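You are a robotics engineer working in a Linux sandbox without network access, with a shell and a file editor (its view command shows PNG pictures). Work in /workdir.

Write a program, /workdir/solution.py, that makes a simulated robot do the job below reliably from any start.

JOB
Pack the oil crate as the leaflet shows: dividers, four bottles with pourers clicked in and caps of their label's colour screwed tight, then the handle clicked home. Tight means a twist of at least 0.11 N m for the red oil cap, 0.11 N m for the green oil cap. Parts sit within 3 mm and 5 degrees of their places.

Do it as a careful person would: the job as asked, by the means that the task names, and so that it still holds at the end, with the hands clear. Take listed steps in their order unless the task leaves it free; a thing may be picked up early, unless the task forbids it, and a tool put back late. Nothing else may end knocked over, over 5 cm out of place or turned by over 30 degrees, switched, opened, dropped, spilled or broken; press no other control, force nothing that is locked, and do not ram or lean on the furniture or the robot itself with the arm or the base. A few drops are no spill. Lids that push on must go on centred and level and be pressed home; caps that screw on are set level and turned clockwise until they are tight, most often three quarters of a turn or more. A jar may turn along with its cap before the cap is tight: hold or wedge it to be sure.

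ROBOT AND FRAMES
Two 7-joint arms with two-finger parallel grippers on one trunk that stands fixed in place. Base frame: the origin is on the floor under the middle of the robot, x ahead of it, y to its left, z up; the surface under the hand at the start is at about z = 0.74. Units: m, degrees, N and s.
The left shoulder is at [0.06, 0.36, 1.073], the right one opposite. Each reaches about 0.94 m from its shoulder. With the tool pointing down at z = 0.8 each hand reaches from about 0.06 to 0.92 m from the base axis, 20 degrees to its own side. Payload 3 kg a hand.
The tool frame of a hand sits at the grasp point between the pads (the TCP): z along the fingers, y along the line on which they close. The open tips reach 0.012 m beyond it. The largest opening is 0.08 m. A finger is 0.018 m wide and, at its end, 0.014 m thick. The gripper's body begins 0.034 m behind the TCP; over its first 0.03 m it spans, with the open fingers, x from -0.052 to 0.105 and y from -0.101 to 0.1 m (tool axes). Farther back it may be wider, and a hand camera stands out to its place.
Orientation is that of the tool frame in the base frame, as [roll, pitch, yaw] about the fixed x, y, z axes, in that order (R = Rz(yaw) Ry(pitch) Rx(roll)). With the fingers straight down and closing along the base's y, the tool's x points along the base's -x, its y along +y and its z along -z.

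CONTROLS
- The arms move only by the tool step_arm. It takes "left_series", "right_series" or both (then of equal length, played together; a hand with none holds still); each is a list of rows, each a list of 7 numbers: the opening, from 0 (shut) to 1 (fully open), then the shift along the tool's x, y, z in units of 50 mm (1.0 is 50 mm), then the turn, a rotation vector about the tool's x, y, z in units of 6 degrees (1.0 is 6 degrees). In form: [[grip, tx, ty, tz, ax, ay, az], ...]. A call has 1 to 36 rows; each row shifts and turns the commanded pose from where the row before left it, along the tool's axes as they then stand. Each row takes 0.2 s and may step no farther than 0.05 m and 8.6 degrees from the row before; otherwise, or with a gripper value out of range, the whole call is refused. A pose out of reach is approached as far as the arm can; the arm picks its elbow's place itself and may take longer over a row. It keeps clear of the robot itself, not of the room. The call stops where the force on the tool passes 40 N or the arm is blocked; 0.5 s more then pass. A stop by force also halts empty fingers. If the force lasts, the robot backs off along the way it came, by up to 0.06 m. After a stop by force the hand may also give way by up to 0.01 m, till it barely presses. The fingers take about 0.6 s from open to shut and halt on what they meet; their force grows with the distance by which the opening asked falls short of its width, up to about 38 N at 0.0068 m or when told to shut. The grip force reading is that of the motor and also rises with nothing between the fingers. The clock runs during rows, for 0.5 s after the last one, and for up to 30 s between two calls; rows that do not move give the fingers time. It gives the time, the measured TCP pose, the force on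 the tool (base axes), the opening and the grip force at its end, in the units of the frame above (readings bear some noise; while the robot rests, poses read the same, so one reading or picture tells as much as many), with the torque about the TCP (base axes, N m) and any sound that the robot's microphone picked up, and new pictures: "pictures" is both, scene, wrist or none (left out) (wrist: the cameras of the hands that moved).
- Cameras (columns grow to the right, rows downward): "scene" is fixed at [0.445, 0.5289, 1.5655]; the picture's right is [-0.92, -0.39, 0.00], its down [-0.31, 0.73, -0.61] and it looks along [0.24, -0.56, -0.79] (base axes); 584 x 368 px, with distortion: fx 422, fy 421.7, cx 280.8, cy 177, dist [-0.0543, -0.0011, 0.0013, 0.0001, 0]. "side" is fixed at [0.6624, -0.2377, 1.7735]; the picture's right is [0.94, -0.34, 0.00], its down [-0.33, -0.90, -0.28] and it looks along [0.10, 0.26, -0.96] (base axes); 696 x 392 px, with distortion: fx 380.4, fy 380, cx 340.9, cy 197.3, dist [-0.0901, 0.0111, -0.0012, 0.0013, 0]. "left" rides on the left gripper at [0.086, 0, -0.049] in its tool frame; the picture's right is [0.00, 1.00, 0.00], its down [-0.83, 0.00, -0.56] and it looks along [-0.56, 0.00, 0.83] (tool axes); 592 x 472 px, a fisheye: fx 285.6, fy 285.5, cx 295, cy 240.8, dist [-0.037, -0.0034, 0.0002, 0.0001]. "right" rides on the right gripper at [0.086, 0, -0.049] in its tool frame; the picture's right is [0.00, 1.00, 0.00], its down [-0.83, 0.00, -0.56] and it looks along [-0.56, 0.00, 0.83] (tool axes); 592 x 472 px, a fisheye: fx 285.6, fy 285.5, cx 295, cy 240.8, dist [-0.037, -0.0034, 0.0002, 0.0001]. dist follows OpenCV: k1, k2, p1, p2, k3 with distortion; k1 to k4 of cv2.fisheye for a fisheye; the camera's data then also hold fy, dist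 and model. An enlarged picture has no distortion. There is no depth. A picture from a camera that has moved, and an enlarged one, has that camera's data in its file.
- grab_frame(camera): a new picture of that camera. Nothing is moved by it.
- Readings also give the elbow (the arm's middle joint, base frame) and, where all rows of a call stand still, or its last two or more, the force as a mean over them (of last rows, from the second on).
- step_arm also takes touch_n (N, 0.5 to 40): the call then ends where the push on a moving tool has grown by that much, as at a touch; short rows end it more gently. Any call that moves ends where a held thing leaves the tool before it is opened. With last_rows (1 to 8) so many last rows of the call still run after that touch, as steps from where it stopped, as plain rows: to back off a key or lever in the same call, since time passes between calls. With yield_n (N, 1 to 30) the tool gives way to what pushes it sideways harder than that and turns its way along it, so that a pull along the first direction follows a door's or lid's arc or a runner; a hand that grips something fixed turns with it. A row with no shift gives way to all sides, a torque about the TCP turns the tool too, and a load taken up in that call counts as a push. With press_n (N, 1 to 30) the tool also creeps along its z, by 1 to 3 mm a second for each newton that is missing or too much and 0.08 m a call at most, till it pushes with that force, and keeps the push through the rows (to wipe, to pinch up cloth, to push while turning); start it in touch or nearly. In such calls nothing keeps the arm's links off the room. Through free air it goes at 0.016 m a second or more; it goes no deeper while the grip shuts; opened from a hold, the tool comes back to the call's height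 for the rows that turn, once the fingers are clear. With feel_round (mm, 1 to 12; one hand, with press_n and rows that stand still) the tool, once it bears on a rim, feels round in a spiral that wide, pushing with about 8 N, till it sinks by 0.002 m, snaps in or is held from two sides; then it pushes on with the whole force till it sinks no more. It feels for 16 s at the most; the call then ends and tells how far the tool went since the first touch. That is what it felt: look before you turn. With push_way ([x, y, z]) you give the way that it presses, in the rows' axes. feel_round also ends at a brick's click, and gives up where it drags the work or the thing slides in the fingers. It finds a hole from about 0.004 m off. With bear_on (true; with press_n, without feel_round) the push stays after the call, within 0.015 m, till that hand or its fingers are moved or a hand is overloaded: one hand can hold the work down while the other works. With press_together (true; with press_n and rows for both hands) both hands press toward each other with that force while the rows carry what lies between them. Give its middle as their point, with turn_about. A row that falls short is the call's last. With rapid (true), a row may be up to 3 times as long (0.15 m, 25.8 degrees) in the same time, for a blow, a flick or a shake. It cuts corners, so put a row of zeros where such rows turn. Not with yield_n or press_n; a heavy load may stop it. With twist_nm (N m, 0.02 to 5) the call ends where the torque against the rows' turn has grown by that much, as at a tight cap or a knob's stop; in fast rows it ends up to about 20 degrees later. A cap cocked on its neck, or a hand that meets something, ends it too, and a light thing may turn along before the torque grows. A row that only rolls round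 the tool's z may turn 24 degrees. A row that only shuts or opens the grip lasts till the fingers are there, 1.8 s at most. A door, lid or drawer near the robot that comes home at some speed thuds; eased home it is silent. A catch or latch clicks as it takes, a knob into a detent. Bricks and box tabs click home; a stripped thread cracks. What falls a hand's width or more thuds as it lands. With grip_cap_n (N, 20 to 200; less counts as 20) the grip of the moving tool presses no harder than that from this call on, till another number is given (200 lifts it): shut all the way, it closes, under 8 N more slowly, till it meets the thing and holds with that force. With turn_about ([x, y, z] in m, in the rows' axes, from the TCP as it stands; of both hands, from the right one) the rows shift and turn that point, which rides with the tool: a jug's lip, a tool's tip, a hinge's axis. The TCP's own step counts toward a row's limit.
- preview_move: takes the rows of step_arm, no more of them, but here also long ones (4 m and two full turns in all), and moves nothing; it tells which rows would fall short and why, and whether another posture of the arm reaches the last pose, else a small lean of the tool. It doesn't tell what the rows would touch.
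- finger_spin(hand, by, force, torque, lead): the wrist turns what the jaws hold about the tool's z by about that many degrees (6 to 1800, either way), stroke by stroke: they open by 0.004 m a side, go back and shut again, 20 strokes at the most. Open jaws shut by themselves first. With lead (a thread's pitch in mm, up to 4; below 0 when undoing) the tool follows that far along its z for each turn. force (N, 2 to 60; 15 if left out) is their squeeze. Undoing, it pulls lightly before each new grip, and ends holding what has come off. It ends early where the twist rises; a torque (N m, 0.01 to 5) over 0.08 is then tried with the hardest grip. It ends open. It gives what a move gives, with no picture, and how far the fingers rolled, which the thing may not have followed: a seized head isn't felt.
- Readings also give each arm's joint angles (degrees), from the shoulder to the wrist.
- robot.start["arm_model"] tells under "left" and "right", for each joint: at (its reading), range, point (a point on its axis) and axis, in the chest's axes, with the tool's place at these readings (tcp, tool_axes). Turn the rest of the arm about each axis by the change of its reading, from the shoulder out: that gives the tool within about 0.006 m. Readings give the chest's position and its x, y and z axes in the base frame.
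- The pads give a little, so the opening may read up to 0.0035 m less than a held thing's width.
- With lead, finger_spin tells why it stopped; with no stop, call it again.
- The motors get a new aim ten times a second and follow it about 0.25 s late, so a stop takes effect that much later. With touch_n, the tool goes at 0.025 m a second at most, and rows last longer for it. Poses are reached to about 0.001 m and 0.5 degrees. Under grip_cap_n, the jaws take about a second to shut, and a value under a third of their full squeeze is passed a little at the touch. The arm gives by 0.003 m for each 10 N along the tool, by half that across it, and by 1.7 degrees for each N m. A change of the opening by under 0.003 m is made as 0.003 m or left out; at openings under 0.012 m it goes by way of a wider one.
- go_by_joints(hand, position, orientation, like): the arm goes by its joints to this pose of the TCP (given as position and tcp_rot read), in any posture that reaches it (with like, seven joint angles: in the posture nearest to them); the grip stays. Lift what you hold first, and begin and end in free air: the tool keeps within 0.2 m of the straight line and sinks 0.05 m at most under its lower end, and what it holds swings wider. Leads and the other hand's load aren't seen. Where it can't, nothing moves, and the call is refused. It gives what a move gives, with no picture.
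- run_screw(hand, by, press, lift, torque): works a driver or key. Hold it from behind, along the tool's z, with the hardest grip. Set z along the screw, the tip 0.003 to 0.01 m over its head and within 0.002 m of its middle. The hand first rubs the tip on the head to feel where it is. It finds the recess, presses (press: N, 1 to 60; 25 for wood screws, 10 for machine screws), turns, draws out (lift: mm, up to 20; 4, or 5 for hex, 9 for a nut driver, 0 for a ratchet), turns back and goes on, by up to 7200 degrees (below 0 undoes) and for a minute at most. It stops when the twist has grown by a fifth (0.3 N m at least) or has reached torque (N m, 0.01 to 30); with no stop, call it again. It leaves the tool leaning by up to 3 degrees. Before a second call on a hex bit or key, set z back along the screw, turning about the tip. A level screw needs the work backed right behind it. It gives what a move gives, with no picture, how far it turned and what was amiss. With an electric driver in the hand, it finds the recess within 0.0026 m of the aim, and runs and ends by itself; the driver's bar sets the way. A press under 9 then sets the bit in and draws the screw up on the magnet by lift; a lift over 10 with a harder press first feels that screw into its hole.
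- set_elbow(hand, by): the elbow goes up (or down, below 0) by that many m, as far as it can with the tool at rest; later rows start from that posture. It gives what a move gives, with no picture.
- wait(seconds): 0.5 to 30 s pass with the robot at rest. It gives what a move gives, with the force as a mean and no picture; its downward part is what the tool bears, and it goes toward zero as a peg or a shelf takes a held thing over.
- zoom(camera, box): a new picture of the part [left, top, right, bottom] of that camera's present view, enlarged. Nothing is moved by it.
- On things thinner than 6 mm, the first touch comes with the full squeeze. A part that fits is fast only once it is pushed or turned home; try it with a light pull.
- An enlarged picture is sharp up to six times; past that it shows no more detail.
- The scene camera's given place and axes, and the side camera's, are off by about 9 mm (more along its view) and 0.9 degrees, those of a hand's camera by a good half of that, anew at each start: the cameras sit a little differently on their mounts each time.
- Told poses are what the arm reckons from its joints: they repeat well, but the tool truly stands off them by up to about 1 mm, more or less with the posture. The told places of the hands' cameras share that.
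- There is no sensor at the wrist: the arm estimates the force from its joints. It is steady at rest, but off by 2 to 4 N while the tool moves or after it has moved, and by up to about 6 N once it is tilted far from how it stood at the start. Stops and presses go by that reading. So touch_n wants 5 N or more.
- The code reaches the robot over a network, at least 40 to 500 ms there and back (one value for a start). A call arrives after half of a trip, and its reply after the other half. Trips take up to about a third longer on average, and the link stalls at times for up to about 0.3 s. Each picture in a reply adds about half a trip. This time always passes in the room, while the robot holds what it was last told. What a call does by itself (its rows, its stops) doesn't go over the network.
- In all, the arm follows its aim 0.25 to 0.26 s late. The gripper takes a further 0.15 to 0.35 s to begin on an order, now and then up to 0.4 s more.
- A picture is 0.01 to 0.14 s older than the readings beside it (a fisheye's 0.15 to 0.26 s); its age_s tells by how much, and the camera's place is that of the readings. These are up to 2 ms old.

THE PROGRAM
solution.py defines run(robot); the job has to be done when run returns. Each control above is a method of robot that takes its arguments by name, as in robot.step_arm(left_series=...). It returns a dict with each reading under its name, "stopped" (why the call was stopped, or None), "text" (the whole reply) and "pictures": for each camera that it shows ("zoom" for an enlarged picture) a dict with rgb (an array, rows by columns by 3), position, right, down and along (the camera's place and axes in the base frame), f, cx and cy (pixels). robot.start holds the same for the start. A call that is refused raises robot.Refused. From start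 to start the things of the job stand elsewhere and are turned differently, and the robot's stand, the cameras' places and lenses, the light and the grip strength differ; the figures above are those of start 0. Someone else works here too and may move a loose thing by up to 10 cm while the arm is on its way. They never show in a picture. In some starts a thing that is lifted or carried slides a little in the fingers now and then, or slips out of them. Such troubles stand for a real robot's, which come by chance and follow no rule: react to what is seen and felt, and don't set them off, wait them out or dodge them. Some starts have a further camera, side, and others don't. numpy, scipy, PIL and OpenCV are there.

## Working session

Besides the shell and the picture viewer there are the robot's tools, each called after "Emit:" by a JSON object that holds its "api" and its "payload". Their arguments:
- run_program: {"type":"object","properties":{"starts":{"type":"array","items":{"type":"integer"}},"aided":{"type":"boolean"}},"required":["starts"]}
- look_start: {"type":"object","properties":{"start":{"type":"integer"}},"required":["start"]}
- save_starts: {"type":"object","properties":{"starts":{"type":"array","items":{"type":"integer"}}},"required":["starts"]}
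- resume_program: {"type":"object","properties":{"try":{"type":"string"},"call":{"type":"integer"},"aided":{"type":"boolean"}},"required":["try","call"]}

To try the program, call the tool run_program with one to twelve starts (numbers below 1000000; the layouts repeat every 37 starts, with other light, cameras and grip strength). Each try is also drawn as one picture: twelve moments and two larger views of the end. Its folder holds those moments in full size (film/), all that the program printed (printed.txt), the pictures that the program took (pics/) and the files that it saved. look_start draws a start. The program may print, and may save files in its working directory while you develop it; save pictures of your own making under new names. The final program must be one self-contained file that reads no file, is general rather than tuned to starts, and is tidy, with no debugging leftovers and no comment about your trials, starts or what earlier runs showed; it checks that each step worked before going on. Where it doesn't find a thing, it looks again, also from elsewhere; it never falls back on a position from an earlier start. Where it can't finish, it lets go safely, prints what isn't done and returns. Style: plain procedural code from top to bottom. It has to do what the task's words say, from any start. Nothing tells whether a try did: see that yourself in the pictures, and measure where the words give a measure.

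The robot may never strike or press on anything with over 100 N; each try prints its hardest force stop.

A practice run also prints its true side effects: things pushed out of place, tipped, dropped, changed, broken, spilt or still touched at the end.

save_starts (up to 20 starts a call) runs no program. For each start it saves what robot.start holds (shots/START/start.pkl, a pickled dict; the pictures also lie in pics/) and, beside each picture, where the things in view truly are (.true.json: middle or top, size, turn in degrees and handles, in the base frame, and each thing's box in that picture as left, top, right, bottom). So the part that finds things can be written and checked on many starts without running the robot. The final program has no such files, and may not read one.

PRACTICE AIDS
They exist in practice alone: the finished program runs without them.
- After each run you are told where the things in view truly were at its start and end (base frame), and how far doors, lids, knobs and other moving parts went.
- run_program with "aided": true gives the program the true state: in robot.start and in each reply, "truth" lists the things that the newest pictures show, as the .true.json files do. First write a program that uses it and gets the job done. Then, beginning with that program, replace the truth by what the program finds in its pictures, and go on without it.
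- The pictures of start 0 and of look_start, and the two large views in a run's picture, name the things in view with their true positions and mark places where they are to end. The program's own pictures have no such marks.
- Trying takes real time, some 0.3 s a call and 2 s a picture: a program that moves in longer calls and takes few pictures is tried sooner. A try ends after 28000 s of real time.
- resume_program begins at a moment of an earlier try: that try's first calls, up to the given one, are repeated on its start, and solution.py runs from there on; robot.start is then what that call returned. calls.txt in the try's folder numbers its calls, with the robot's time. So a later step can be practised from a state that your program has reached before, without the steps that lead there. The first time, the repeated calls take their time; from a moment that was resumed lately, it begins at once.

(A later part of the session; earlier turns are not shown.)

```bash
cd /workdir && ls && wc -l src/*.py && cat build.py && cat src/a_geom.py
```

```text
build.py
dev
exp1.py
exp2.py
exp3.py
exp4.py
exp5.py
exp6.py
exp7.py
lib0.py
pics
runs
shots
solution.py
src
src_v1
start0
tools
view
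  208 src/a_geom.py
   82 src/b_view.py
  244 src/c_fit.py
  191 src/d_find.py
   65 src/e_table.py
  177 src/f_arm.py
  177 src/g_plan.py
  151 src/h_look.py
  383 src/i_job.py
 1678 total
"""build.py [dev] [stop=N] [resume=TRY:CALL] [relook] [extra files...]: concatenates src/*.py (and dev files) into solution.py"""
import glob,sys,base64
text=''.join(open(f).read() for f in sorted(glob.glob('/workdir/src/[a-z]_*.py')))
for a in sys.argv[1:]:
    if a.startswith('stop='): text+='\nSTOP_STAGE=%s\n'%a[5:]
    if a=='relook': text+='\nRELOOK=True\n'
    if a.startswith('resume='):
        t,n=a[7:].split(':');text+='\nRESUME=(%d,%r)\n'%(int(n),base64.b64encode(open('/workdir/runs/%s/state%04d.pkl'%(t,int(n)),'rb').read()))
if 'dev' in sys.argv: text+='\n\n'+open('/workdir/dev/hook.py').read()
for f in sys.argv[1:]:
    if f.endswith('.py'): text+='\n\n'+open(f).read()
open('/workdir/solution.py','w').write(text)
compile(text,'solution.py','exec');print(len(text.split('\n')),'lines')
"""Packs the oil crate: dividers, bottles, pourers, caps, then the handle.

The hand cameras are calibrated on the fingers and the crate. Parts are found by
colour in several views and measured by fitting their edges, before each grip and
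again in the hand. Each step is checked by depth, force and sight. Units: m, degrees.
"""
from dataclasses import dataclass
from types import SimpleNamespace

import cv2
import numpy as np
from scipy.spatial import cKDTree
from scipy.spatial.transform import Rotation

HANDS = ("left", "right")
SHOULDER = {"left": np.array([0.06, 0.36, 1.073]), "right": np.array([0.06, -0.36, 1.073])}
TABLE = 0.74
TRAY = TABLE + 0.005
UP = np.array([0.0, 0.0, 1.0])

# All that the program knows while it runs; run() fills it.
world = SimpleNamespace()


@dataclass(eq=False)
class Thing:
    kind: str
    pose: np.ndarray
    holder: str = None          # the hand that holds it
    grip: np.ndarray = None     # its pose in the axes of that hand's tool
    origin: np.ndarray = None   # its pose before it was last taken
    seat: object = None         # where it is packed


# ---------------------------------------------------------------- poses

def vec(*values):
    return np.array(values, float)


def heading(yaw):
    return vec(np.cos(np.radians(yaw)), np.sin(np.radians(yaw)), 0)


def bearing(v):
    return np.degrees(np.arctan2(v[1], v[0]))


def wrap(angle, period=360):
    return (angle + period / 2) % period - period / 2


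def frame(place=(0, 0, 0), turn=(0, 0, 0)):
    """A 4 x 4 pose from a place and a rotation vector in degrees."""
    pose = np.eye(4)
    pose[:3, :3] = Rotation.from_rotvec(np.radians(turn)).as_matrix()
    pose[:3, 3] = place
    return pose


def upright(x, y, z, yaw=0.0):
    return frame((x, y, z), (0, 0, yaw))


def inverse(pose):
    return np.linalg.inv(pose)


def apply(pose, points):
    return np.asarray(points) @ pose[:3, :3].T + pose[:3, 3]


def shifted(pose, by):
    return frame(by) @ pose


def turn_of(pose):
    return np.degrees(Rotation.from_matrix(pose[:3, :3]).as_rotvec())


def tilt_of(pose):
    return np.degrees(np.arccos(np.clip(pose[2, 2], -1, 1)))


def yaw_of(pose):
    return bearing(pose[:3, 0])


def apart(a, b):
    """Level distance between the places of two poses."""
    return np.linalg.norm(a[:2, 3] - b[:2, 3])


def grid(*axes):
    return np.stack(np.meshgrid(*axes, indexing="ij"), -1).reshape(-1, len(axes))


def span(half, step):
    count = round(half / step)
    return np.arange(-count, count + 1) * step


# ---------------------------------------------------------------- shapes of the parts

def prism(outline, low, high, tint, pose=np.eye(4), smooth=False):
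    """A convex solid: an outline in mm, counter-clockwise, drawn out along z."""
    outline, low, high = np.array(outline) / 1000, low / 1000, high / 1000
    count = len(outline)
    sides = np.roll(outline, -1, axis=0) - outline
    normals = np.c_[sides[:, 1], -sides[:, 0], np.zeros(count)]
    normals = np.vstack([normals / np.linalg.norm(normals, axis=1)[:, None], -UP, UP]) @ pose[:3, :3].T
    foot = apply(pose, np.c_[outline, np.full(count, low)])
    top = apply(pose, np.c_[outline, np.full(count, high)])
    edges = []
    for i in range(count):
        j = (i + 1) % count
        edges += [(foot[i], foot[j], normals[i], normals[-2], False),
                  (top[i], top[j], normals[i], normals[-1], False),
                  (foot[j], top[j], normals[i], normals[j], smooth)]
    offsets = (normals * np.vstack([foot, foot[:1], top[:1]])).sum(1)
    return SimpleNamespace(normals=normals, offsets=offsets, edges=edges, tint=tint, corners=np.vstack([foot, top]))


def block(xs, ys, zs, tint=None, pose=np.eye(4)):
    (x0, x1), (y0, y1) = sorted(xs), sorted(ys)
    return prism([(x0, y0), (x1, y0), (x1, y1), (x0, y1)], *sorted(zs), tint, pose)


def drum(radius, low, high, tint, pose=np.eye(4)):
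    return prism([radius * heading(a)[:2] for a in np.arange(0, 360, 15)], low, high, tint, pose, True)


def rounded(half, radius, low, high, tint):
    outline = [(half - radius) * 2 ** 0.5 * heading(45 + k)[:2] + radius * heading(k + a)[:2]
               for k in (0, 90, 180, 270) for a in (0, 30, 60, 90)]
    return prism(outline, low, high, tint, smooth=True)


def depth_in(solid, points):
    return (solid.offsets - points @ solid.normals.T).min(-1)


def shape(solids, step):
    """Samples the edges of some solids, and fills them with points; solids without a tint show no edge."""
    rows, tints = [], []
    for solid in solids:
        for a, b, first, second, smooth in solid.edges if solid.tint else ():
            length = np.linalg.norm(b - a)
            count = max(1, round(length / step), min(4, int(length / 0.0012)) * (len(solid.edges) < 20))
            points = a + ((np.arange(count) + 0.5) / count)[:, None] * (b - a)
            for other in solids:
                if other is not solid and other.tint:
                    points = points[depth_in(other, points) < -1e-5]
            rows += [np.r_[point, (b - a) / length, first, second, smooth] for point in points]
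            tints += [solid.tint] * len(points)
    rows = np.array(rows)
    corners = np.vstack([solid.corners for solid in solids])
    low, high = corners.min(0), corners.max(0)
    cloud = grid(*[np.linspace(a + 1e-4, b - 1e-4, int((b - a) / 0.009) + 2) for a, b in zip(low, high)])
    cloud = cloud[np.any([depth_in(solid, cloud) > 0 for solid in solids], axis=0)]
    return SimpleNamespace(solids=solids, points=rows[:, :3], tangents=rows[:, 3:6], faces=(rows[:, 6:9], rows[:, 9:12]),
                           smooth=rows[:, 12] > 0, tints=np.array(tints), low=low, high=high, middle=(low + high) / 2,
                           hull=block(*1000 * np.array([low, high]).T), cloud=np.vstack([cloud, corners]))


def crate_shape():
    """The sockets lie on its x axis."""
    solids = [block((-52, 52), (-52, 52), (0, 8))]
    for k in range(4):
        side = upright(0, 0, 0, 90 * k)
        solids += [block((51.2, 60), (3.1, 60), (0, 66), "pine", side), block((51.2, 60), (-51.2, -3.1), (0, 66), "pine", side),
                   block((54.9, 60), (-3.1, 3.1), (0, 66), "pine", side)]
        if k % 2 == 0:
            solids += [block((67, 70.5), (-14.3, 14.3), (31, 60), "brass", side), block((60, 67), (10.3, 14.3), (31, 60), "brass", side),
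                       block((60, 67), (-14.3, -10.3), (31, 60), "brass", side)]
    return shape(solids, 0.005)


def divider_shape():
    """The slot opens toward its z axis."""
    half = [(3, 0), (54, 0), (54, 56), (5, 56), (3, 54)]
    halves = [prism(half, -2.5, 2.5, "pine", upright(0, 0, 0, yaw) @ frame(turn=(90, 0, 0))) for yaw in (0, 180)]
    return shape(halves + [block((-3, 3), (-2.5, 2.5), (0, 28), "pine")], 0.005)


def bottle_shape(colour):
    """The white labels face along its y axis."""
    labels = [block((-17, 17), (side * 22, side * 23.3), (40.5, 70.5), "any") for side in (1, -1)]
    return shape([rounded(22.5, 8, 0, 98, None), drum(15, 98, 112, None), drum(13, 112, 128, "glass"),
                  rounded(23, 8, 28, 80, colour)] + labels, 0.004)


def handle_shape():
    bar = frame((0, 0, 0.15), (0, 90, 0))
    return shape([block((60.5, 66), (-9, 9), (0, 160), "walnut"), block((-66, -60.5), (-9, 9), (0, 160), "walnut"),
                  drum(6.5, -60.5, 60.5, "walnut", bar)], 0.005)


SHAPES = {
    "crate": crate_shape(),
    "divider": divider_shape(),
    "red bottle": bottle_shape("red"),
    "green bottle": bottle_shape("green"),
    "pourer": shape([drum(7.7, 0, 9, "white"), drum(11, 9, 11.5, "white"), drum(6, 11.5, 23, "white"), drum(2.7, 23.02, 23.04, "any")], 0.003),
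    "red cap": shape([drum(16, 0, 30, "red")], 0.004),
    "green cap": shape([drum(16, 0, 30, "green")], 0.004),
    "handle": handle_shape(),
}
```

```bash
cd /workdir && cat src/b_view.py src/c_fit.py
```

```text
# ---------------------------------------------------------------- pictures

NOMINAL_MOUNT = frame((0.086, 0, -0.049), (0, -34.2, 0)) @ frame(turn=(0, 0, 90))

# Straight edges of one finger in the tool's axes, from its pad's face, in mm.
FINGER_EDGES = np.array([
    [9.16, 9.4, 6.41, 9.29, 9.35, -2.83], [5.43, 8.07, -6.46, -4.68, 8.04, -6.53], [-8.2, 6.41, -6.3, -8.2, 1.87, -6.2],
    [8.55, 11.28, 9.56, 8.55, 2.15, 9.56], [9.19, 14.31, 6.6, 9.3, 14.3, -1.83], [9.84, 16.43, -8.41, 10.83, 22.9, -19.71],
    [11.02, 25.12, -25.31, 11.1, 25.09, -31.1], [-8.18, 9.37, -9.53, -9.32, 14.47, -17.98]]) / 1000
PALM_EDGE = np.array([[14.8, -60, -35.1, 14.8, 60, -35.1]]) / 1000


def make_view(hand, picture, place, width):
    """A picture as logarithmic brightness and two hues, with the pose of the tool that took it."""
    axes = np.column_stack([picture["right"], picture["down"], picture["along"]])
    tool = frame(place)
    tool[:3, :3] = Rotation.from_matrix(axes @ NOMINAL_MOUNT[:3, :3].T).as_matrix()
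    mix = np.array([[0.33, 1, 0], [0.45, -1, 1], [0.22, 0, -1]], np.float32)
    image = cv2.GaussianBlur(np.log(picture["rgb"].astype(np.float32) + 20) @ mix, (0, 0), 0.8)
    return SimpleNamespace(hand=hand, image=image, tool=tool, width=width, maps={},
                           focal=vec(picture["f"], picture.get("fy", picture["f"])), middle=vec(picture["cx"], picture["cy"]),
                           lens=picture["dist"] if picture.get("model") == "fisheye" else None)


def camera_of(view):
    return view.tool @ world.mount[view.hand]


def pixels(view, points):
    """Where points given in the camera's axes show in its picture."""
    if view.lens is None:
        scale = 1 / np.maximum(points[..., 2], 1e-4)
    else:
        radius = np.hypot(points[..., 0], points[..., 1]) + 1e-9
        angle = np.arctan2(radius, points[..., 2])
        scale = angle * np.polyval([*view.lens[3::-1], 1], angle * angle) / radius
    return view.middle + view.focal * points[..., :2] * scale[..., None]


def project(view, points):
    return pixels(view, apply(inverse(camera_of(view)), points))


def in_picture(view, spots):
    rows, columns = view.image.shape[:2]
    inside = (spots.min(-1) > 5) & (spots[..., 0] < columns - 6) & (spots[..., 1] < rows - 6)
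    return inside if view.lens is None else inside & (np.linalg.norm(spots - view.middle, axis=-1) < 282)


def sample(image, spots):
    flat = spots.reshape(-1, 2).astype(np.float32)
    padded = np.vstack([flat, np.zeros((-len(flat) % 512, 2), np.float32)]).reshape(-1, 512, 2)
    values = cv2.remap(image, padded, None, cv2.INTER_LINEAR, borderMode=cv2.BORDER_REPLICATE)
    return values.reshape(-1, *image.shape[2:])[:len(flat)].reshape(spots.shape[:-1] + image.shape[2:])


def hidden(eye, points, solids):
    """Which points lie behind one of the solids, seen from the eye."""
    rays = points - eye
    reach = 1 - 0.0006 / np.linalg.norm(rays, axis=1)
    behind = np.zeros(len(points), bool)
    for solid in solids:
        room, speed = solid.offsets - 5e-5 - solid.normals @ eye, rays @ solid.normals.T
        steps = room / np.where(abs(speed) < 1e-12, 1e-12, speed)
        enter = np.where(speed <= -1e-12, steps, 0).max(1)
        behind |= enter < np.minimum(np.where(speed > -1e-12, steps, 1).min(1), reach)
    return behind


def hand_solids(width):
    half = 500 * width
    solids = [block((-34, 22), (-105, 105), (-130, -33))]
    for side in (1, -1):
        solids += [block((-10, 10), (side * half, side * (half + 16)), (-8, 11)),
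                   block((-12, 12), (side * (half + 7), side * (half + 27)), (-34, -8))]
    return solids


def behind_hand(view, points):
    return hidden(world.mount[view.hand][:3, 3], apply(inverse(view.tool), points), hand_solids(view.width))


def ramp(values, zero, one):
    return np.clip((values - zero) / (one - zero), 0, 1)


def tint_map(view, tint):
    """How much each pixel looks like a material, judged against the wood of the table."""
    if tint not in view.maps:
        light, red, yellow = np.moveaxis(view.image - world.wood[view.hand], 2, 0)
        pale = ramp(red, -0.05, -0.1) * ramp(red, -0.3, -0.22) * ramp(yellow, -0.07, -0.13)
        if tint == "red":
            likeness = ramp(red, 0.2, 0.4) * ramp(yellow - 0.3 * red, -0.14, -0.24)
        elif tint == "green":
            likeness = ramp(red, -0.2, -0.36)
        elif tint == "white":
            likeness = pale * ramp(light, -0.5, -0.2)
        elif tint == "pine":
            likeness = ramp(red, 0.035, 0.075) * ramp(red, 0.38, 0.3) * ramp(yellow, -0.04, 0.02) * ramp(yellow, 0.34, 0.26)
        elif tint == "walnut":
            likeness = ramp(red + 0.4 * yellow, 0.03, 0.08) * ramp(red, 0.42, 0.32) * ramp(light, 0.0, -0.2) * ramp(yellow, 0.34, 0.26)
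        elif tint == "brass":
            likeness = ramp(yellow - red, 0.05, 0.16) * ramp(red, -0.2, -0.12)
        elif tint == "glass":
            likeness = ramp(red, -0.02, -0.06) * ramp(red, -0.26, -0.18) * ramp(yellow, -0.1, -0.04) * ramp(light, -0.9, -0.6)
        elif tint == "table":
            likeness = ramp(abs(red), 0.1, 0.06) * ramp(abs(yellow - 0.01), 0.12, 0.07) * ramp(light, -0.6, -0.4)
        elif tint == "tray":
            likeness = ramp(light, -0.2, -0.35) * ramp(yellow, -0.08, -0.14)
        elif tint == "bright":
            likeness = light + 2 * yellow
        else:
            likeness = np.ones_like(light)
        view.maps[tint] = likeness.astype(np.float32)
    return view.maps[tint]


# ---------------------------------------------------------------- fitting edges

def pose_in(thing, view):
    """Where a thing was when the picture was taken: a held one rides with its tool."""
    return view.tool @ thing.grip if thing.holder == view.hand else thing.pose


def in_sight(view, points, apart_from):
    """Which points are in the picture and behind neither the hand nor a known thing."""
    eye = camera_of(view)[:3, 3]
    seen = in_picture(view, project(view, points)) & ~behind_hand(view, points)
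    for other in world.things:
        if other is not apart_from and seen.any():
            back = inverse(pose_in(other, view))
            own_eye, own_points = apply(back, eye), apply(back, points)
            near = seen & hidden(own_eye, own_points, [SHAPES[other.kind].hull])
            if near.any():
                seen[near] = ~hidden(own_eye, own_points[near], SHAPES[other.kind].solids)
    return seen


def outline(view, thing, pose, limit=400):
    """Samples of the edges that the thing would show at this pose, in its own axes."""
    model = SHAPES[thing.kind]
    eye = apply(inverse(pose), camera_of(view)[:3, 3])
    first, second = [((eye - model.points) * face).sum(1) > 0 for face in model.faces]
    keep = np.flatnonzero(np.where(model.smooth, first != second, first | second))
    keep = keep[~hidden(eye, model.points[keep], model.solids)]
    keep = keep[in_sight(view, apply(pose, model.points[keep]), thing)]
    keep = keep[np.unique(np.linspace(0, len(keep) - 1, min(limit, len(keep))).astype(int))]
    return SimpleNamespace(view=view, points=model.points[keep], tangents=model.tangents[keep], tints=model.tints[keep],
                           inward=-(model.faces[0] + model.faces[1])[keep], crease=(first & second)[keep])


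def trace(edges, pose):
    """Pixel places of edge samples at a pose in the camera's axes, and their normals toward the inside."""
    spots = pixels(edges.view, apply(pose, edges.points))
    along = pixels(edges.view, apply(pose, edges.points + 1e-4 * edges.tangents)) - spots
    inward = pixels(edges.view, apply(pose, edges.points + 1e-4 * edges.inward)) - spots
    normals = along[:, ::-1] * [1, -1] / (np.linalg.norm(along, axis=1)[:, None] + 1e-12)
    return spots, normals * np.where((normals * inward).sum(1) < 0, -1, 1)[:, None]


def tint_at(edges, spots):
    likeness = np.zeros(spots.shape[:-1], np.float32)
    for tint in set(edges.tints):
        likeness[edges.tints == tint] = sample(tint_map(edges.view, tint), spots[edges.tints == tint])
    return likeness


def contrast(edges, spots, normals, gap):
    """The step across each sample, and how well the colours on its two sides suit the thing."""
    image = edges.view.image
    step = np.linalg.norm(sample(image, spots + gap * normals) - sample(image, spots - gap * normals), axis=-1)
    inner, outer = [tint_at(edges, spots + side * np.maximum(gap, 2.5) * normals) for side in (1, -1)]
    either = edges.crease[:, None] | (edges.tints == "any")[:, None]
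    return step, 0.15 + 0.85 * np.where(either, np.maximum(inner, outer), inner * (1 - 0.4 * outer))


def slopes(all_edges, poses, values, free):
    """How the samples' pixels move with each of the free values."""
    moved = []
    for nudged in [values] + [values + 1e-5 * np.eye(len(values))[k] for k in free]:
        moved.append(np.vstack([pixels(edges.view, apply(pose, edges.points)) for edges, pose in zip(all_edges, poses(nudged))]))
    rates = (np.stack(moved[1:], -1) - moved[0][..., None]) / 1e-5
    return np.split(rates, np.cumsum([len(edges.points) for edges in all_edges])[:-1])


def search(all_edges, poses, values, ranges):
    """Tries a grid of values within the ranges and returns those under which the edges show best."""
    free = np.flatnonzero(ranges)
    count = {1: 20, 2: 12, 3: 7, 4: 4}[len(free)]
    tries = grid(*[span(ranges[k], ranges[k] / count) for k in free])
    score = np.zeros(len(tries))
    for edges, pose, rates in zip(all_edges, poses(values), slopes(all_edges, poses, values, free)):
        spots, normals = trace(edges, pose)
        stride = np.linalg.norm(np.einsum("nik,ni->nk", rates, normals) * ranges[free] / count, axis=1)
        gap = np.clip(0.7 * stride, 1.3, 8)[:, None, None]
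        step, suits = contrast(edges, spots[:, None] + np.einsum("nik,tk->nti", rates, tries), normals[:, None], gap)
        score += ramp(stride, 0, 0.3 * stride.max() + 1e-9) @ (step / (step + 0.15) * suits)
    best = values.copy()
    best[free] += tries[np.argmax(score * (1 - 0.03 * ((tries / ranges[free]) ** 2).sum(1)))]
    return best


def nearest_edge(edges, pose, window):
    """Offset in pixels to the likeliest edge across each sample, and a weight for it."""
    spots, normals = trace(edges, pose)
    offsets = span(2 * window + 1, 0.5)
    line = spots[:, None] + normals[:, None] * offsets[:, None]
    sideways = normals[:, None, ::-1] * [1, -1]
    step, suits = np.mean([contrast(edges, line + k * sideways, normals[:, None], 1.0) for k in (-1.2, 0, 1.2)], axis=0)
    peak = (step >= np.roll(step, -1, 1)) & (step > np.roll(step, 1, 1))
    peak[:, [0, -1]] = False
    best = np.clip((peak * suits * step / (step + 0.15) * np.exp(-0.5 * (offsets / window) ** 2)).argmax(1), 1, len(offsets) - 2)
    rows = np.arange(len(best))
    before, top, after = step[rows, best - 1], step[rows, best], step[rows, best + 1]
    offset = offsets[best] + peak[rows, best] * 0.25 * (before - after) / np.minimum(before - 2 * top + after, -1e-6)
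    return offset, peak[rows, best] * suits[rows, best] * ramp(top, 0.025, 0.1), normals


def settle(all_edges, poses, values, spreads, windows):
    """Robust least squares on the edges; returns the values and the share of the samples that agree."""
    free = np.flatnonzero(spreads)
    values, start = values.copy(), values[free]
    for window in windows:
        found = [nearest_edge(edges, pose, window) for edges, pose in zip(all_edges, poses(values))]
        offset, weight, normals = [np.concatenate(part) for part in zip(*found)]
        rates = np.einsum("nik,ni->nk", np.vstack(slopes(all_edges, poses, values, free)), normals)
        stiffness, change = 1 / spreads[free] ** 2, np.zeros(len(free))
        for scale in (1, 0.6, 0.4):
            weighted = rates.T * weight / (1 + ((offset - rates @ change) / (window * scale)) ** 2) ** 2
            change = np.linalg.solve(weighted @ rates + np.diag(stiffness), weighted @ offset + stiffness * (start - values[free]))
        values[free] += change
    return values, np.mean(weight * ramp(abs(offset - rates @ change), 2.0, 1.0))


def fit_pose(thing, views, ranges, spreads, pivot=None):
    """Fits a thing to its edges. Ranges and spreads are shifts and turns in the pivot's axes.

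    Returns the pose (of a held thing: in the tool's axes), how well it fits, and how many samples told.
    """
    pose = thing.grip if thing.holder else thing.pose
    pivot = frame(apply(pose, SHAPES[thing.kind].middle)) if pivot is None else pivot
    bases = [view.tool if thing.holder else np.eye(4) for view in views]
    ranges, spreads = np.array(ranges, float), np.array(spreads, float)
    quality = count = 0
    for scale in (1, 0.25, 0):
        if scale and not ranges.any():
            continue
        seen = [(outline(view, thing, base @ pose, 400 if scale == 0 else 40 + 120 // len(views)), inverse(camera_of(view)) @ base)
                for view, base in zip(views, bases)]
        seen = [(edges, lens) for edges, lens in seen if len(edges.points) > 5]
        if not seen:
            return pose, 0, 0

        def moved(values):
            return pivot @ frame(values[:3], values[3:]) @ inverse(pivot) @ pose

        def poses(values):
            changed = moved(values)
            return [lens @ changed for _, lens in seen]

        all_edges = [edges for edges, _ in seen]
        if scale:
            values = search(all_edges, poses, np.zeros(6), ranges * scale)
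        else:
            values, quality = settle(all_edges, poses, np.zeros(6), spreads, (3, 2, 1.5))
            count = sum(len(edges.points) for edges in all_edges)
        pose = moved(values)
    return pose, quality, count


def finger_edges(view, with_palm):
    half = vec(0, view.width / 2, 0, 0, view.width / 2, 0)
    lines = [(FINGER_EDGES + half) * [1, side, 1, 1, side, 1] for side in (1, -1)] + [PALM_EDGE] * (2 * with_palm)
    starts, ends = np.vstack(lines)[:, :3], np.vstack(lines)[:, 3:]
    points = np.vstack([starts + part * (ends - starts) for part in np.linspace(0, 1, 6)])
    tangents = np.tile((ends - starts) / np.linalg.norm(ends - starts, axis=1)[:, None], (6, 1))
    seen = in_picture(view, pixels(view, apply(inverse(world.mount[view.hand]), points)))
    return SimpleNamespace(view=view, points=points[seen], tangents=tangents[seen], inward=tangents[seen],
                           tints=np.full(seen.sum(), "any"), crease=np.ones(seen.sum(), bool))


def remounted(hand, values):
    """The camera's mount after a shift, and a turn about the grasp point."""
    return frame(values[:3], values[3:6]) @ world.mount[hand]


def calibrate_on_fingers(hand, views):
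    for ranges in (vec(0.018, 0.014, 0.024, 0, 0, 0), vec(0.004, 0.004, 0.004, 0, 0, 0), None):
        all_edges = [finger_edges(view, True) for view in views]

        def poses(values):
            return [inverse(remounted(hand, values))] * len(views)

        if ranges is None:
            values, quality = settle(all_edges, poses, np.zeros(6), vec(0.01, 0.01, 0.01, 0.6, 0.6, 0.6), (3, 2, 1.5, 1.2, 1.2))
        else:
            values = search(all_edges, poses, np.zeros(6), ranges)
        world.mount[hand] = remounted(hand, values)
    return quality


def calibrate_on_crate(hand, views):
    """Trims the mount so that the fingers still fit and all views agree on one place of the crate."""
    crate = world.crate
    on_fingers = [finger_edges(view, False) for view in views]
    on_crate = [edges for edges in (outline(view, crate, crate.pose) for view in views) if len(edges.points) > 30]

    def poses(values):
        back = inverse(remounted(hand, values))
        pose = crate.pose @ frame(values[6:9], (0, 0, values[9]))
        return [back] * len(on_fingers) + [back @ inverse(edges.view.tool) @ pose for edges in on_crate]

    spreads = vec(0.001, 0.001, 0.001, 0.4, 0.4, 0.4, 0.002, 0.002, 0.001, 1)
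    values, _ = settle(on_fingers + on_crate, poses, np.zeros(10), spreads, (2.5, 2, 1.5, 1.2, 1.2))
    world.mount[hand] = remounted(hand, values)
    return values


def measure_wood(hand, views):
    """The colour that this hand's camera gives the table."""
    points = grid(np.arange(0.58, 0.9, 0.01), np.arange(-0.5, 0.45, 0.01), [TABLE])
    colours = np.vstack([sample(view.image, project(view, points))[in_sight(view, points, None)] for view in views])
    light, red, yellow = colours.T
    world.wood[hand] = np.median(colours[(light > np.percentile(light, 40)) & (yellow > 0.12) & (yellow < 0.5) & (abs(red - 0.15) < 0.17)], axis=0)
```

```bash
cd /workdir && cat src/d_find.py src/e_table.py
```

```text
# ---------------------------------------------------------------- finding things

CELL = 0.002
AREA = ((0.38, 1.08), (-0.78, 0.62))

# For each kind, the ways it can rest: its turn, the period of its yaw, and (height, tint) of telling cuts through it.
RESTS = {
    "crate": [((0, 0, 0), 180, [(0.057, "pine"), (0.05, "brass")])],
    "red bottle": [((0, 0, 0), 180, [(0.124, "glass"), (0.045, "red")]), ((0, 90, 0), 360, [(0.025, "glass"), (0.03, "red")])],
    "green bottle": [((0, 0, 0), 180, [(0.124, "glass"), (0.045, "green")]), ((0, 90, 0), 360, [(0.025, "glass"), (0.03, "green")])],
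    "handle": [((0, 0, 0), 180, [(0.15, "walnut"), (0.11, "walnut"), (0.06, "walnut")]),
               ((90, 0, 0), 360, [(0.009, "walnut")])],
    "divider": [((0, 0, 0), 180, [(0.052, "pine"), (0.035, "pine")]), ((180, 0, 0), 180, [(0.052, "pine"), (0.035, "pine")]),
                ((90, 0, 0), 360, [(0.003, "pine")])],
    "red cap": [((0, 0, 0), 0, [(0.026, "red")]), ((0, 90, 0), 360, [(0.016, "red")])],
    "green cap": [((0, 0, 0), 0, [(0.026, "green")]), ((0, 90, 0), 360, [(0.016, "green")])],
    "pourer": [((0, 0, 0), 0, [(0.0105, "white")]), ((0, 112, 0), 360, [(0.0105, "white")]), ((0, 70, 0), 360, [(0.0105, "white")])],
}
COUNTS = {"crate": 1, "red bottle": 2, "green bottle": 2, "handle": 1, "divider": 2, "red cap": 2, "green cap": 2, "pourer": 4}
GOOD_FIT = {"crate": 0.4, "red bottle": 0.35, "green bottle": 0.35, "handle": 0.4, "divider": 0.5, "red cap": 0.6, "green cap": 0.6, "pourer": 0.55}


def family(thing):
    return thing.kind.split()[-1]


def middle_of(thing):
    return apply(thing.pose, SHAPES[thing.kind].middle)


def cloud_of(thing):
    return apply(thing.pose, SHAPES[thing.kind].cloud)


def resting(kind, turn):
    """The pose of a kind that rests on z = 0 with this turn, its middle over the origin."""
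    pose = frame(turn=turn)
    middle = apply(pose, SHAPES[kind].middle)
    return shifted(pose, (-middle[0], -middle[1], -apply(pose, SHAPES[kind].cloud)[:, 2].min()))


def cells_of(area):
    xs, ys = [np.arange(low, high, CELL) for low, high in area]
    return grid(xs, ys, [0.0]).reshape(len(xs), len(ys), 3)


def layer(views, cells, tint, height):
    """The mean likeness to a tint over the views in a level cut through the room, and the weight of those views."""
    total, weights = np.zeros(cells.shape[:2], np.float32), np.zeros(cells.shape[:2], np.float32)
    coarse = cells[::4, ::4] + height * UP

    def spread_out(values):
        to_fine = np.array([[0.25, 0, 0], [0, 0.25, 0]])
        return cv2.warpAffine(values.astype(np.float32), to_fine, total.shape[::-1], flags=cv2.INTER_LINEAR | cv2.WARP_INVERSE_MAP,
                              borderMode=cv2.BORDER_REPLICATE)

    for view in views:
        rays = apply(inverse(view.tool), coarse) - world.mount[view.hand][:3, 3]
        spots = project(view, coarse)
        clear = in_picture(view, spots) & (rays[..., 2] > -0.85 * rays[..., 0])
        weight = spread_out(clear / (1 + (np.linalg.norm(rays, axis=-1) / 0.4) ** 4))
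        total += weight * cv2.remap(tint_map(view, tint), spread_out(spots), None, cv2.INTER_LINEAR)
        weights += weight
    return total / (weights + 0.1), weights


def stencil(kind, pose, height, tint):
    """A kernel that favours the tint in a cut through the thing, and disfavours it round about."""
    model = SHAPES[kind]
    reach = span(np.linalg.norm(model.high - model.low) / 2 + 0.016, CELL)
    points = apply(inverse(pose), grid(reach, reach, [height]))
    inside, solid = np.zeros(len(points), bool), np.zeros(len(points), bool)
    for part in model.solids:
        within = depth_in(part, points) > 0
        solid |= within
        inside |= within & (part.tint == tint)
    inside, solid = [mask.reshape(len(reach), -1).astype(np.uint8) for mask in (inside, solid)]
    if kind == "crate":
        solid = cv2.morphologyEx(solid, cv2.MORPH_CLOSE, np.ones((55, 55), np.uint8), borderValue=0)
    distance = cv2.distanceTransform(1 - solid, cv2.DIST_L2, 3) * CELL
    around = (distance > 0.005) & (distance < 0.014)
    return (inside / inside.sum() - 0.8 * around / around.sum()).astype(np.float32)


def guesses(kind, views, area, limit):
    """Likely poses of a kind, grouped by place, best first."""
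    cells = cells_of(area)
    maps = []
    for turn, period, cuts in RESTS[kind]:
        rest = resting(kind, turn)
        layers = [(layer(views, cells, tint, TABLE + 0.003 + height)[0], stencil(kind, rest, height, tint)) for height, tint in cuts]
        yaws = np.arange(0, period, 6 if kind in ("crate", "divider", "handle") else 20) if period else [0]
        best, best_yaw = np.full(cells.shape[:2], -1.0), np.zeros(cells.shape[:2])
        for yaw in yaws:
            score = 0
            for likeness, kernel in layers:
                spin = cv2.getRotationMatrix2D(((len(kernel) - 1) / 2,) * 2, float(yaw), 1)
                score = score + np.log(np.maximum(cv2.filter2D(likeness, -1, cv2.warpAffine(kernel, spin, kernel.shape)), 0) + 0.05)
            score = np.exp(score / len(layers)) - 0.05
            best_yaw[score > best] = yaw
            best = np.maximum(best, score)
        maps.append((rest, best, best_yaw))
    overall = np.max([best for _, best, _ in maps], axis=0)
    for _ in range(limit):
        top = np.unravel_index(overall.argmax(), overall.shape)
        if overall[top] < 0.08:
            return
        near = np.linalg.norm(cells - cells[top], axis=2) < (0.03 if kind in ("crate", "handle", "divider") else 0.016)
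        poses = []
        for rest, best, best_yaw in maps:
            peak = np.unravel_index((best * near).argmax(), near.shape)
            if best[peak] > 0.6 * overall[top]:
                poses.append(upright(*cells[peak][:2], TABLE + 0.003, best_yaw[peak]) @ rest)
        overall[near] = 0
        yield poses


def is_round(thing):
    return family(thing) in ("cap", "pourer")


def nearest_views(thing, views, count):
    points = cloud_of(thing)[::7]
    merit = [in_sight(view, points, thing).mean() * view.focal[0] / np.linalg.norm(camera_of(view)[:3, 3] - middle_of(thing))
             for view in views]
    return [views[k] for k in np.argsort(merit)[::-1][:count] if merit[k] > 0.3 * max(merit)]


def fit_resting(thing, views, shift, turn, rise=0.002):
    """Fits a thing that rests on a level surface; returns its pose and the quality of the fit."""
    slant = min(tilt_of(thing.pose), 180 - tilt_of(thing.pose))
    turn = 0 if is_round(thing) and slant < 10 else turn
    sway = 6 if thing.kind == "divider" and slant < 20 and not thing.seat else 0
    pivot = upright(*middle_of(thing) - (0.022 * UP if sway else 0), yaw_of(thing.pose))
    pose, quality, count = fit_pose(thing, views, (shift, shift, 0, sway, 0, turn), (0.005, 0.005, rise, sway / 3, 0, turn), pivot)
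    return pose, quality * min(1, count / 30)


def overlaps(thing, other):
    return (depth_in(SHAPES[other.kind].hull, apply(inverse(other.pose), cloud_of(thing))) > 0.001).mean() > 0.25


def look_alikes(kind, pose):
    """The poses that a guess can't tell from its own."""
    lying = 20 < tilt_of(pose) < 160
    turns = [(0, 0, 0)] + [(0, 0, 180)] * lying
    if "bottle" in kind and not lying:
        turns += [(0, 0, 45), (0, 0, 90), (0, 0, 135)]
    if kind == "pourer" and not lying:
        turns += [(180, 0, 0)]
    middle = apply(pose, SHAPES[kind].middle)
    spins = (0, 90) if "bottle" in kind and lying else (0,)
    return [frame(middle, turn) @ shifted(pose, -middle) @ upright(0, 0, 0, spin) for turn in turns for spin in spins]


def judge(kind, poses, views):
    """Fits each guess at one place, and returns the best as a thing with the quality of its fit."""
    best, best_quality = None, -1
    for pose in [alike for pose in poses for alike in look_alikes(kind, pose)]:
        thing = Thing(kind, pose)
        if any(overlaps(thing, other) for other in world.things):
            continue
        turn = 8 if kind in ("crate", "divider", "handle") else 25
        thing.pose, quality = fit_resting(thing, nearest_views(thing, views, 4), 0.008, turn)
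        quality += 0.04 * (tilt_of(pose) < 10 and is_round(thing))
        if quality > best_quality:
            best, best_quality = thing, quality
    return best, best_quality


def around(place, reach):
    return [(middle - reach, middle + reach) for middle in place[:2]]


def missing_count(kind):
    return COUNTS[kind] - sum(thing.kind == kind for thing in world.things)


def find_missing(views, kind, area=AREA):
    """Looks in the views for the things of a kind that aren't known; adds and returns those found."""
    found = []
    for poses in guesses(kind, views, area, 2 * missing_count(kind) + 5) if missing_count(kind) else ():
        thing, quality = judge(kind, poses, views)
        if quality > GOOD_FIT[kind]:
            world.things.append(thing)
            found.append(thing)
        if not missing_count(kind):
            break
    return found


# ---------------------------------------------------------------- the table and its trays

TRAY_HALF = vec(0.15, 0.125)

# Half sizes and heights of the stands in which some parts come.
STANDS = {"divider": ((0.04, 0.012), 0.017), "handle": ((0.076, 0.018), 0.03)}


def find_trays(views, cells):
    dark = layer(views, cells, "tray", TABLE + 0.008)[0]
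    reach = span(0.23, CELL)
    points = grid(reach, reach, [0.0])
    yaws, scores = np.arange(-15, 16, 1.5), []
    for yaw in yaws:
        outside = (abs(apply(upright(0, 0, 0, -yaw), points)[:, :2]) - TRAY_HALF).max(1).reshape(len(reach), -1)
        kernel = (-np.sign(outside) * (abs(outside) < 0.02)).astype(np.float32)
        scores.append(cv2.filter2D(dark, -1, kernel / kernel.clip(0).sum(), borderType=cv2.BORDER_CONSTANT))
    scores, trays = np.array(scores), []
    for _ in range(2):
        turn, *place = np.unravel_index(scores.argmax(), scores.shape)
        if scores.max() < 0.3:
            break
        trays.append(upright(*cells[tuple(place)][:2], TABLE, yaws[turn]))
        scores[:, np.linalg.norm(cells - cells[tuple(place)], axis=2) < 0.24] = 0
    return trays


def off_tray(points):
    """Level distance from the nearest tray's outline; below zero on a tray."""
    return np.min([(abs(apply(inverse(tray), points)[..., :2]) - TRAY_HALF).max(-1) for tray in world.trays], axis=0)


def level_at(points):
    return np.where(off_tray(points) < 0, TRAY, TABLE)[()]


def room_at(points):
    """How far the level surface goes on around each point."""
    return sample(world.room, (points[..., 1::-1] - (AREA[1][0], AREA[0][0])) / CELL)


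def map_table(views):
    """Maps where there is level room, and what stands in the hands' way besides the parts."""
    cells = cells_of(AREA)
    outside = off_tray(cells)
    xs, ys = cells[..., 0], cells[..., 1]
    across = (ys[0] > ys[outside < 0].min() - 0.14) & (ys[0] < ys[outside < 0].max() + 0.14)
    wood = layer(views, cells, "table", TABLE)[0]
    profile = np.median((wood + layer(views, cells, "bright", TABLE)[0])[:, across], axis=1)
    front = xs[2:-2, 0][np.argmax((profile[4:] - profile[:-4]) * (abs(xs[2:-2, 0] - xs[outside < 0].min() + 0.08) < 0.075))]

    parts = np.vstack([cloud_of(thing) for thing in world.things])
    near_part = cKDTree(parts[:, :2]).query(cells[..., :2], distance_upper_bound=0.03)[0] < 0.03
    strange = ((wood < 0.3) & (outside > 0.006) & ~near_part & (xs > front)).astype(np.uint8)
    strange = cv2.blur(strange.astype(np.float32), (21, 21)) > 0.5
    heights = np.minimum(0.01 + 1.2 * CELL * np.cumsum(strange, axis=0), 0.22) * strange
    heights[(outside > -0.012) & (outside < 0.002)] = 0.012
    for pose, half, height in world.stands:
        heights[(abs(apply(inverse(pose), cells)[..., :2]) < half).all(-1)] = height

    level = (heights == 0) & (xs > front) & (xs < xs[outside < 0].max()) & across
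    world.room = cv2.distanceTransform(np.pad(level, 1).astype(np.uint8), cv2.DIST_L2, 5)[1:-1, 1:-1] * CELL
    world.fixtures = (cells + (TABLE + heights)[..., None] * UP)[::4, ::4][heights[::4, ::4] > 0]
```

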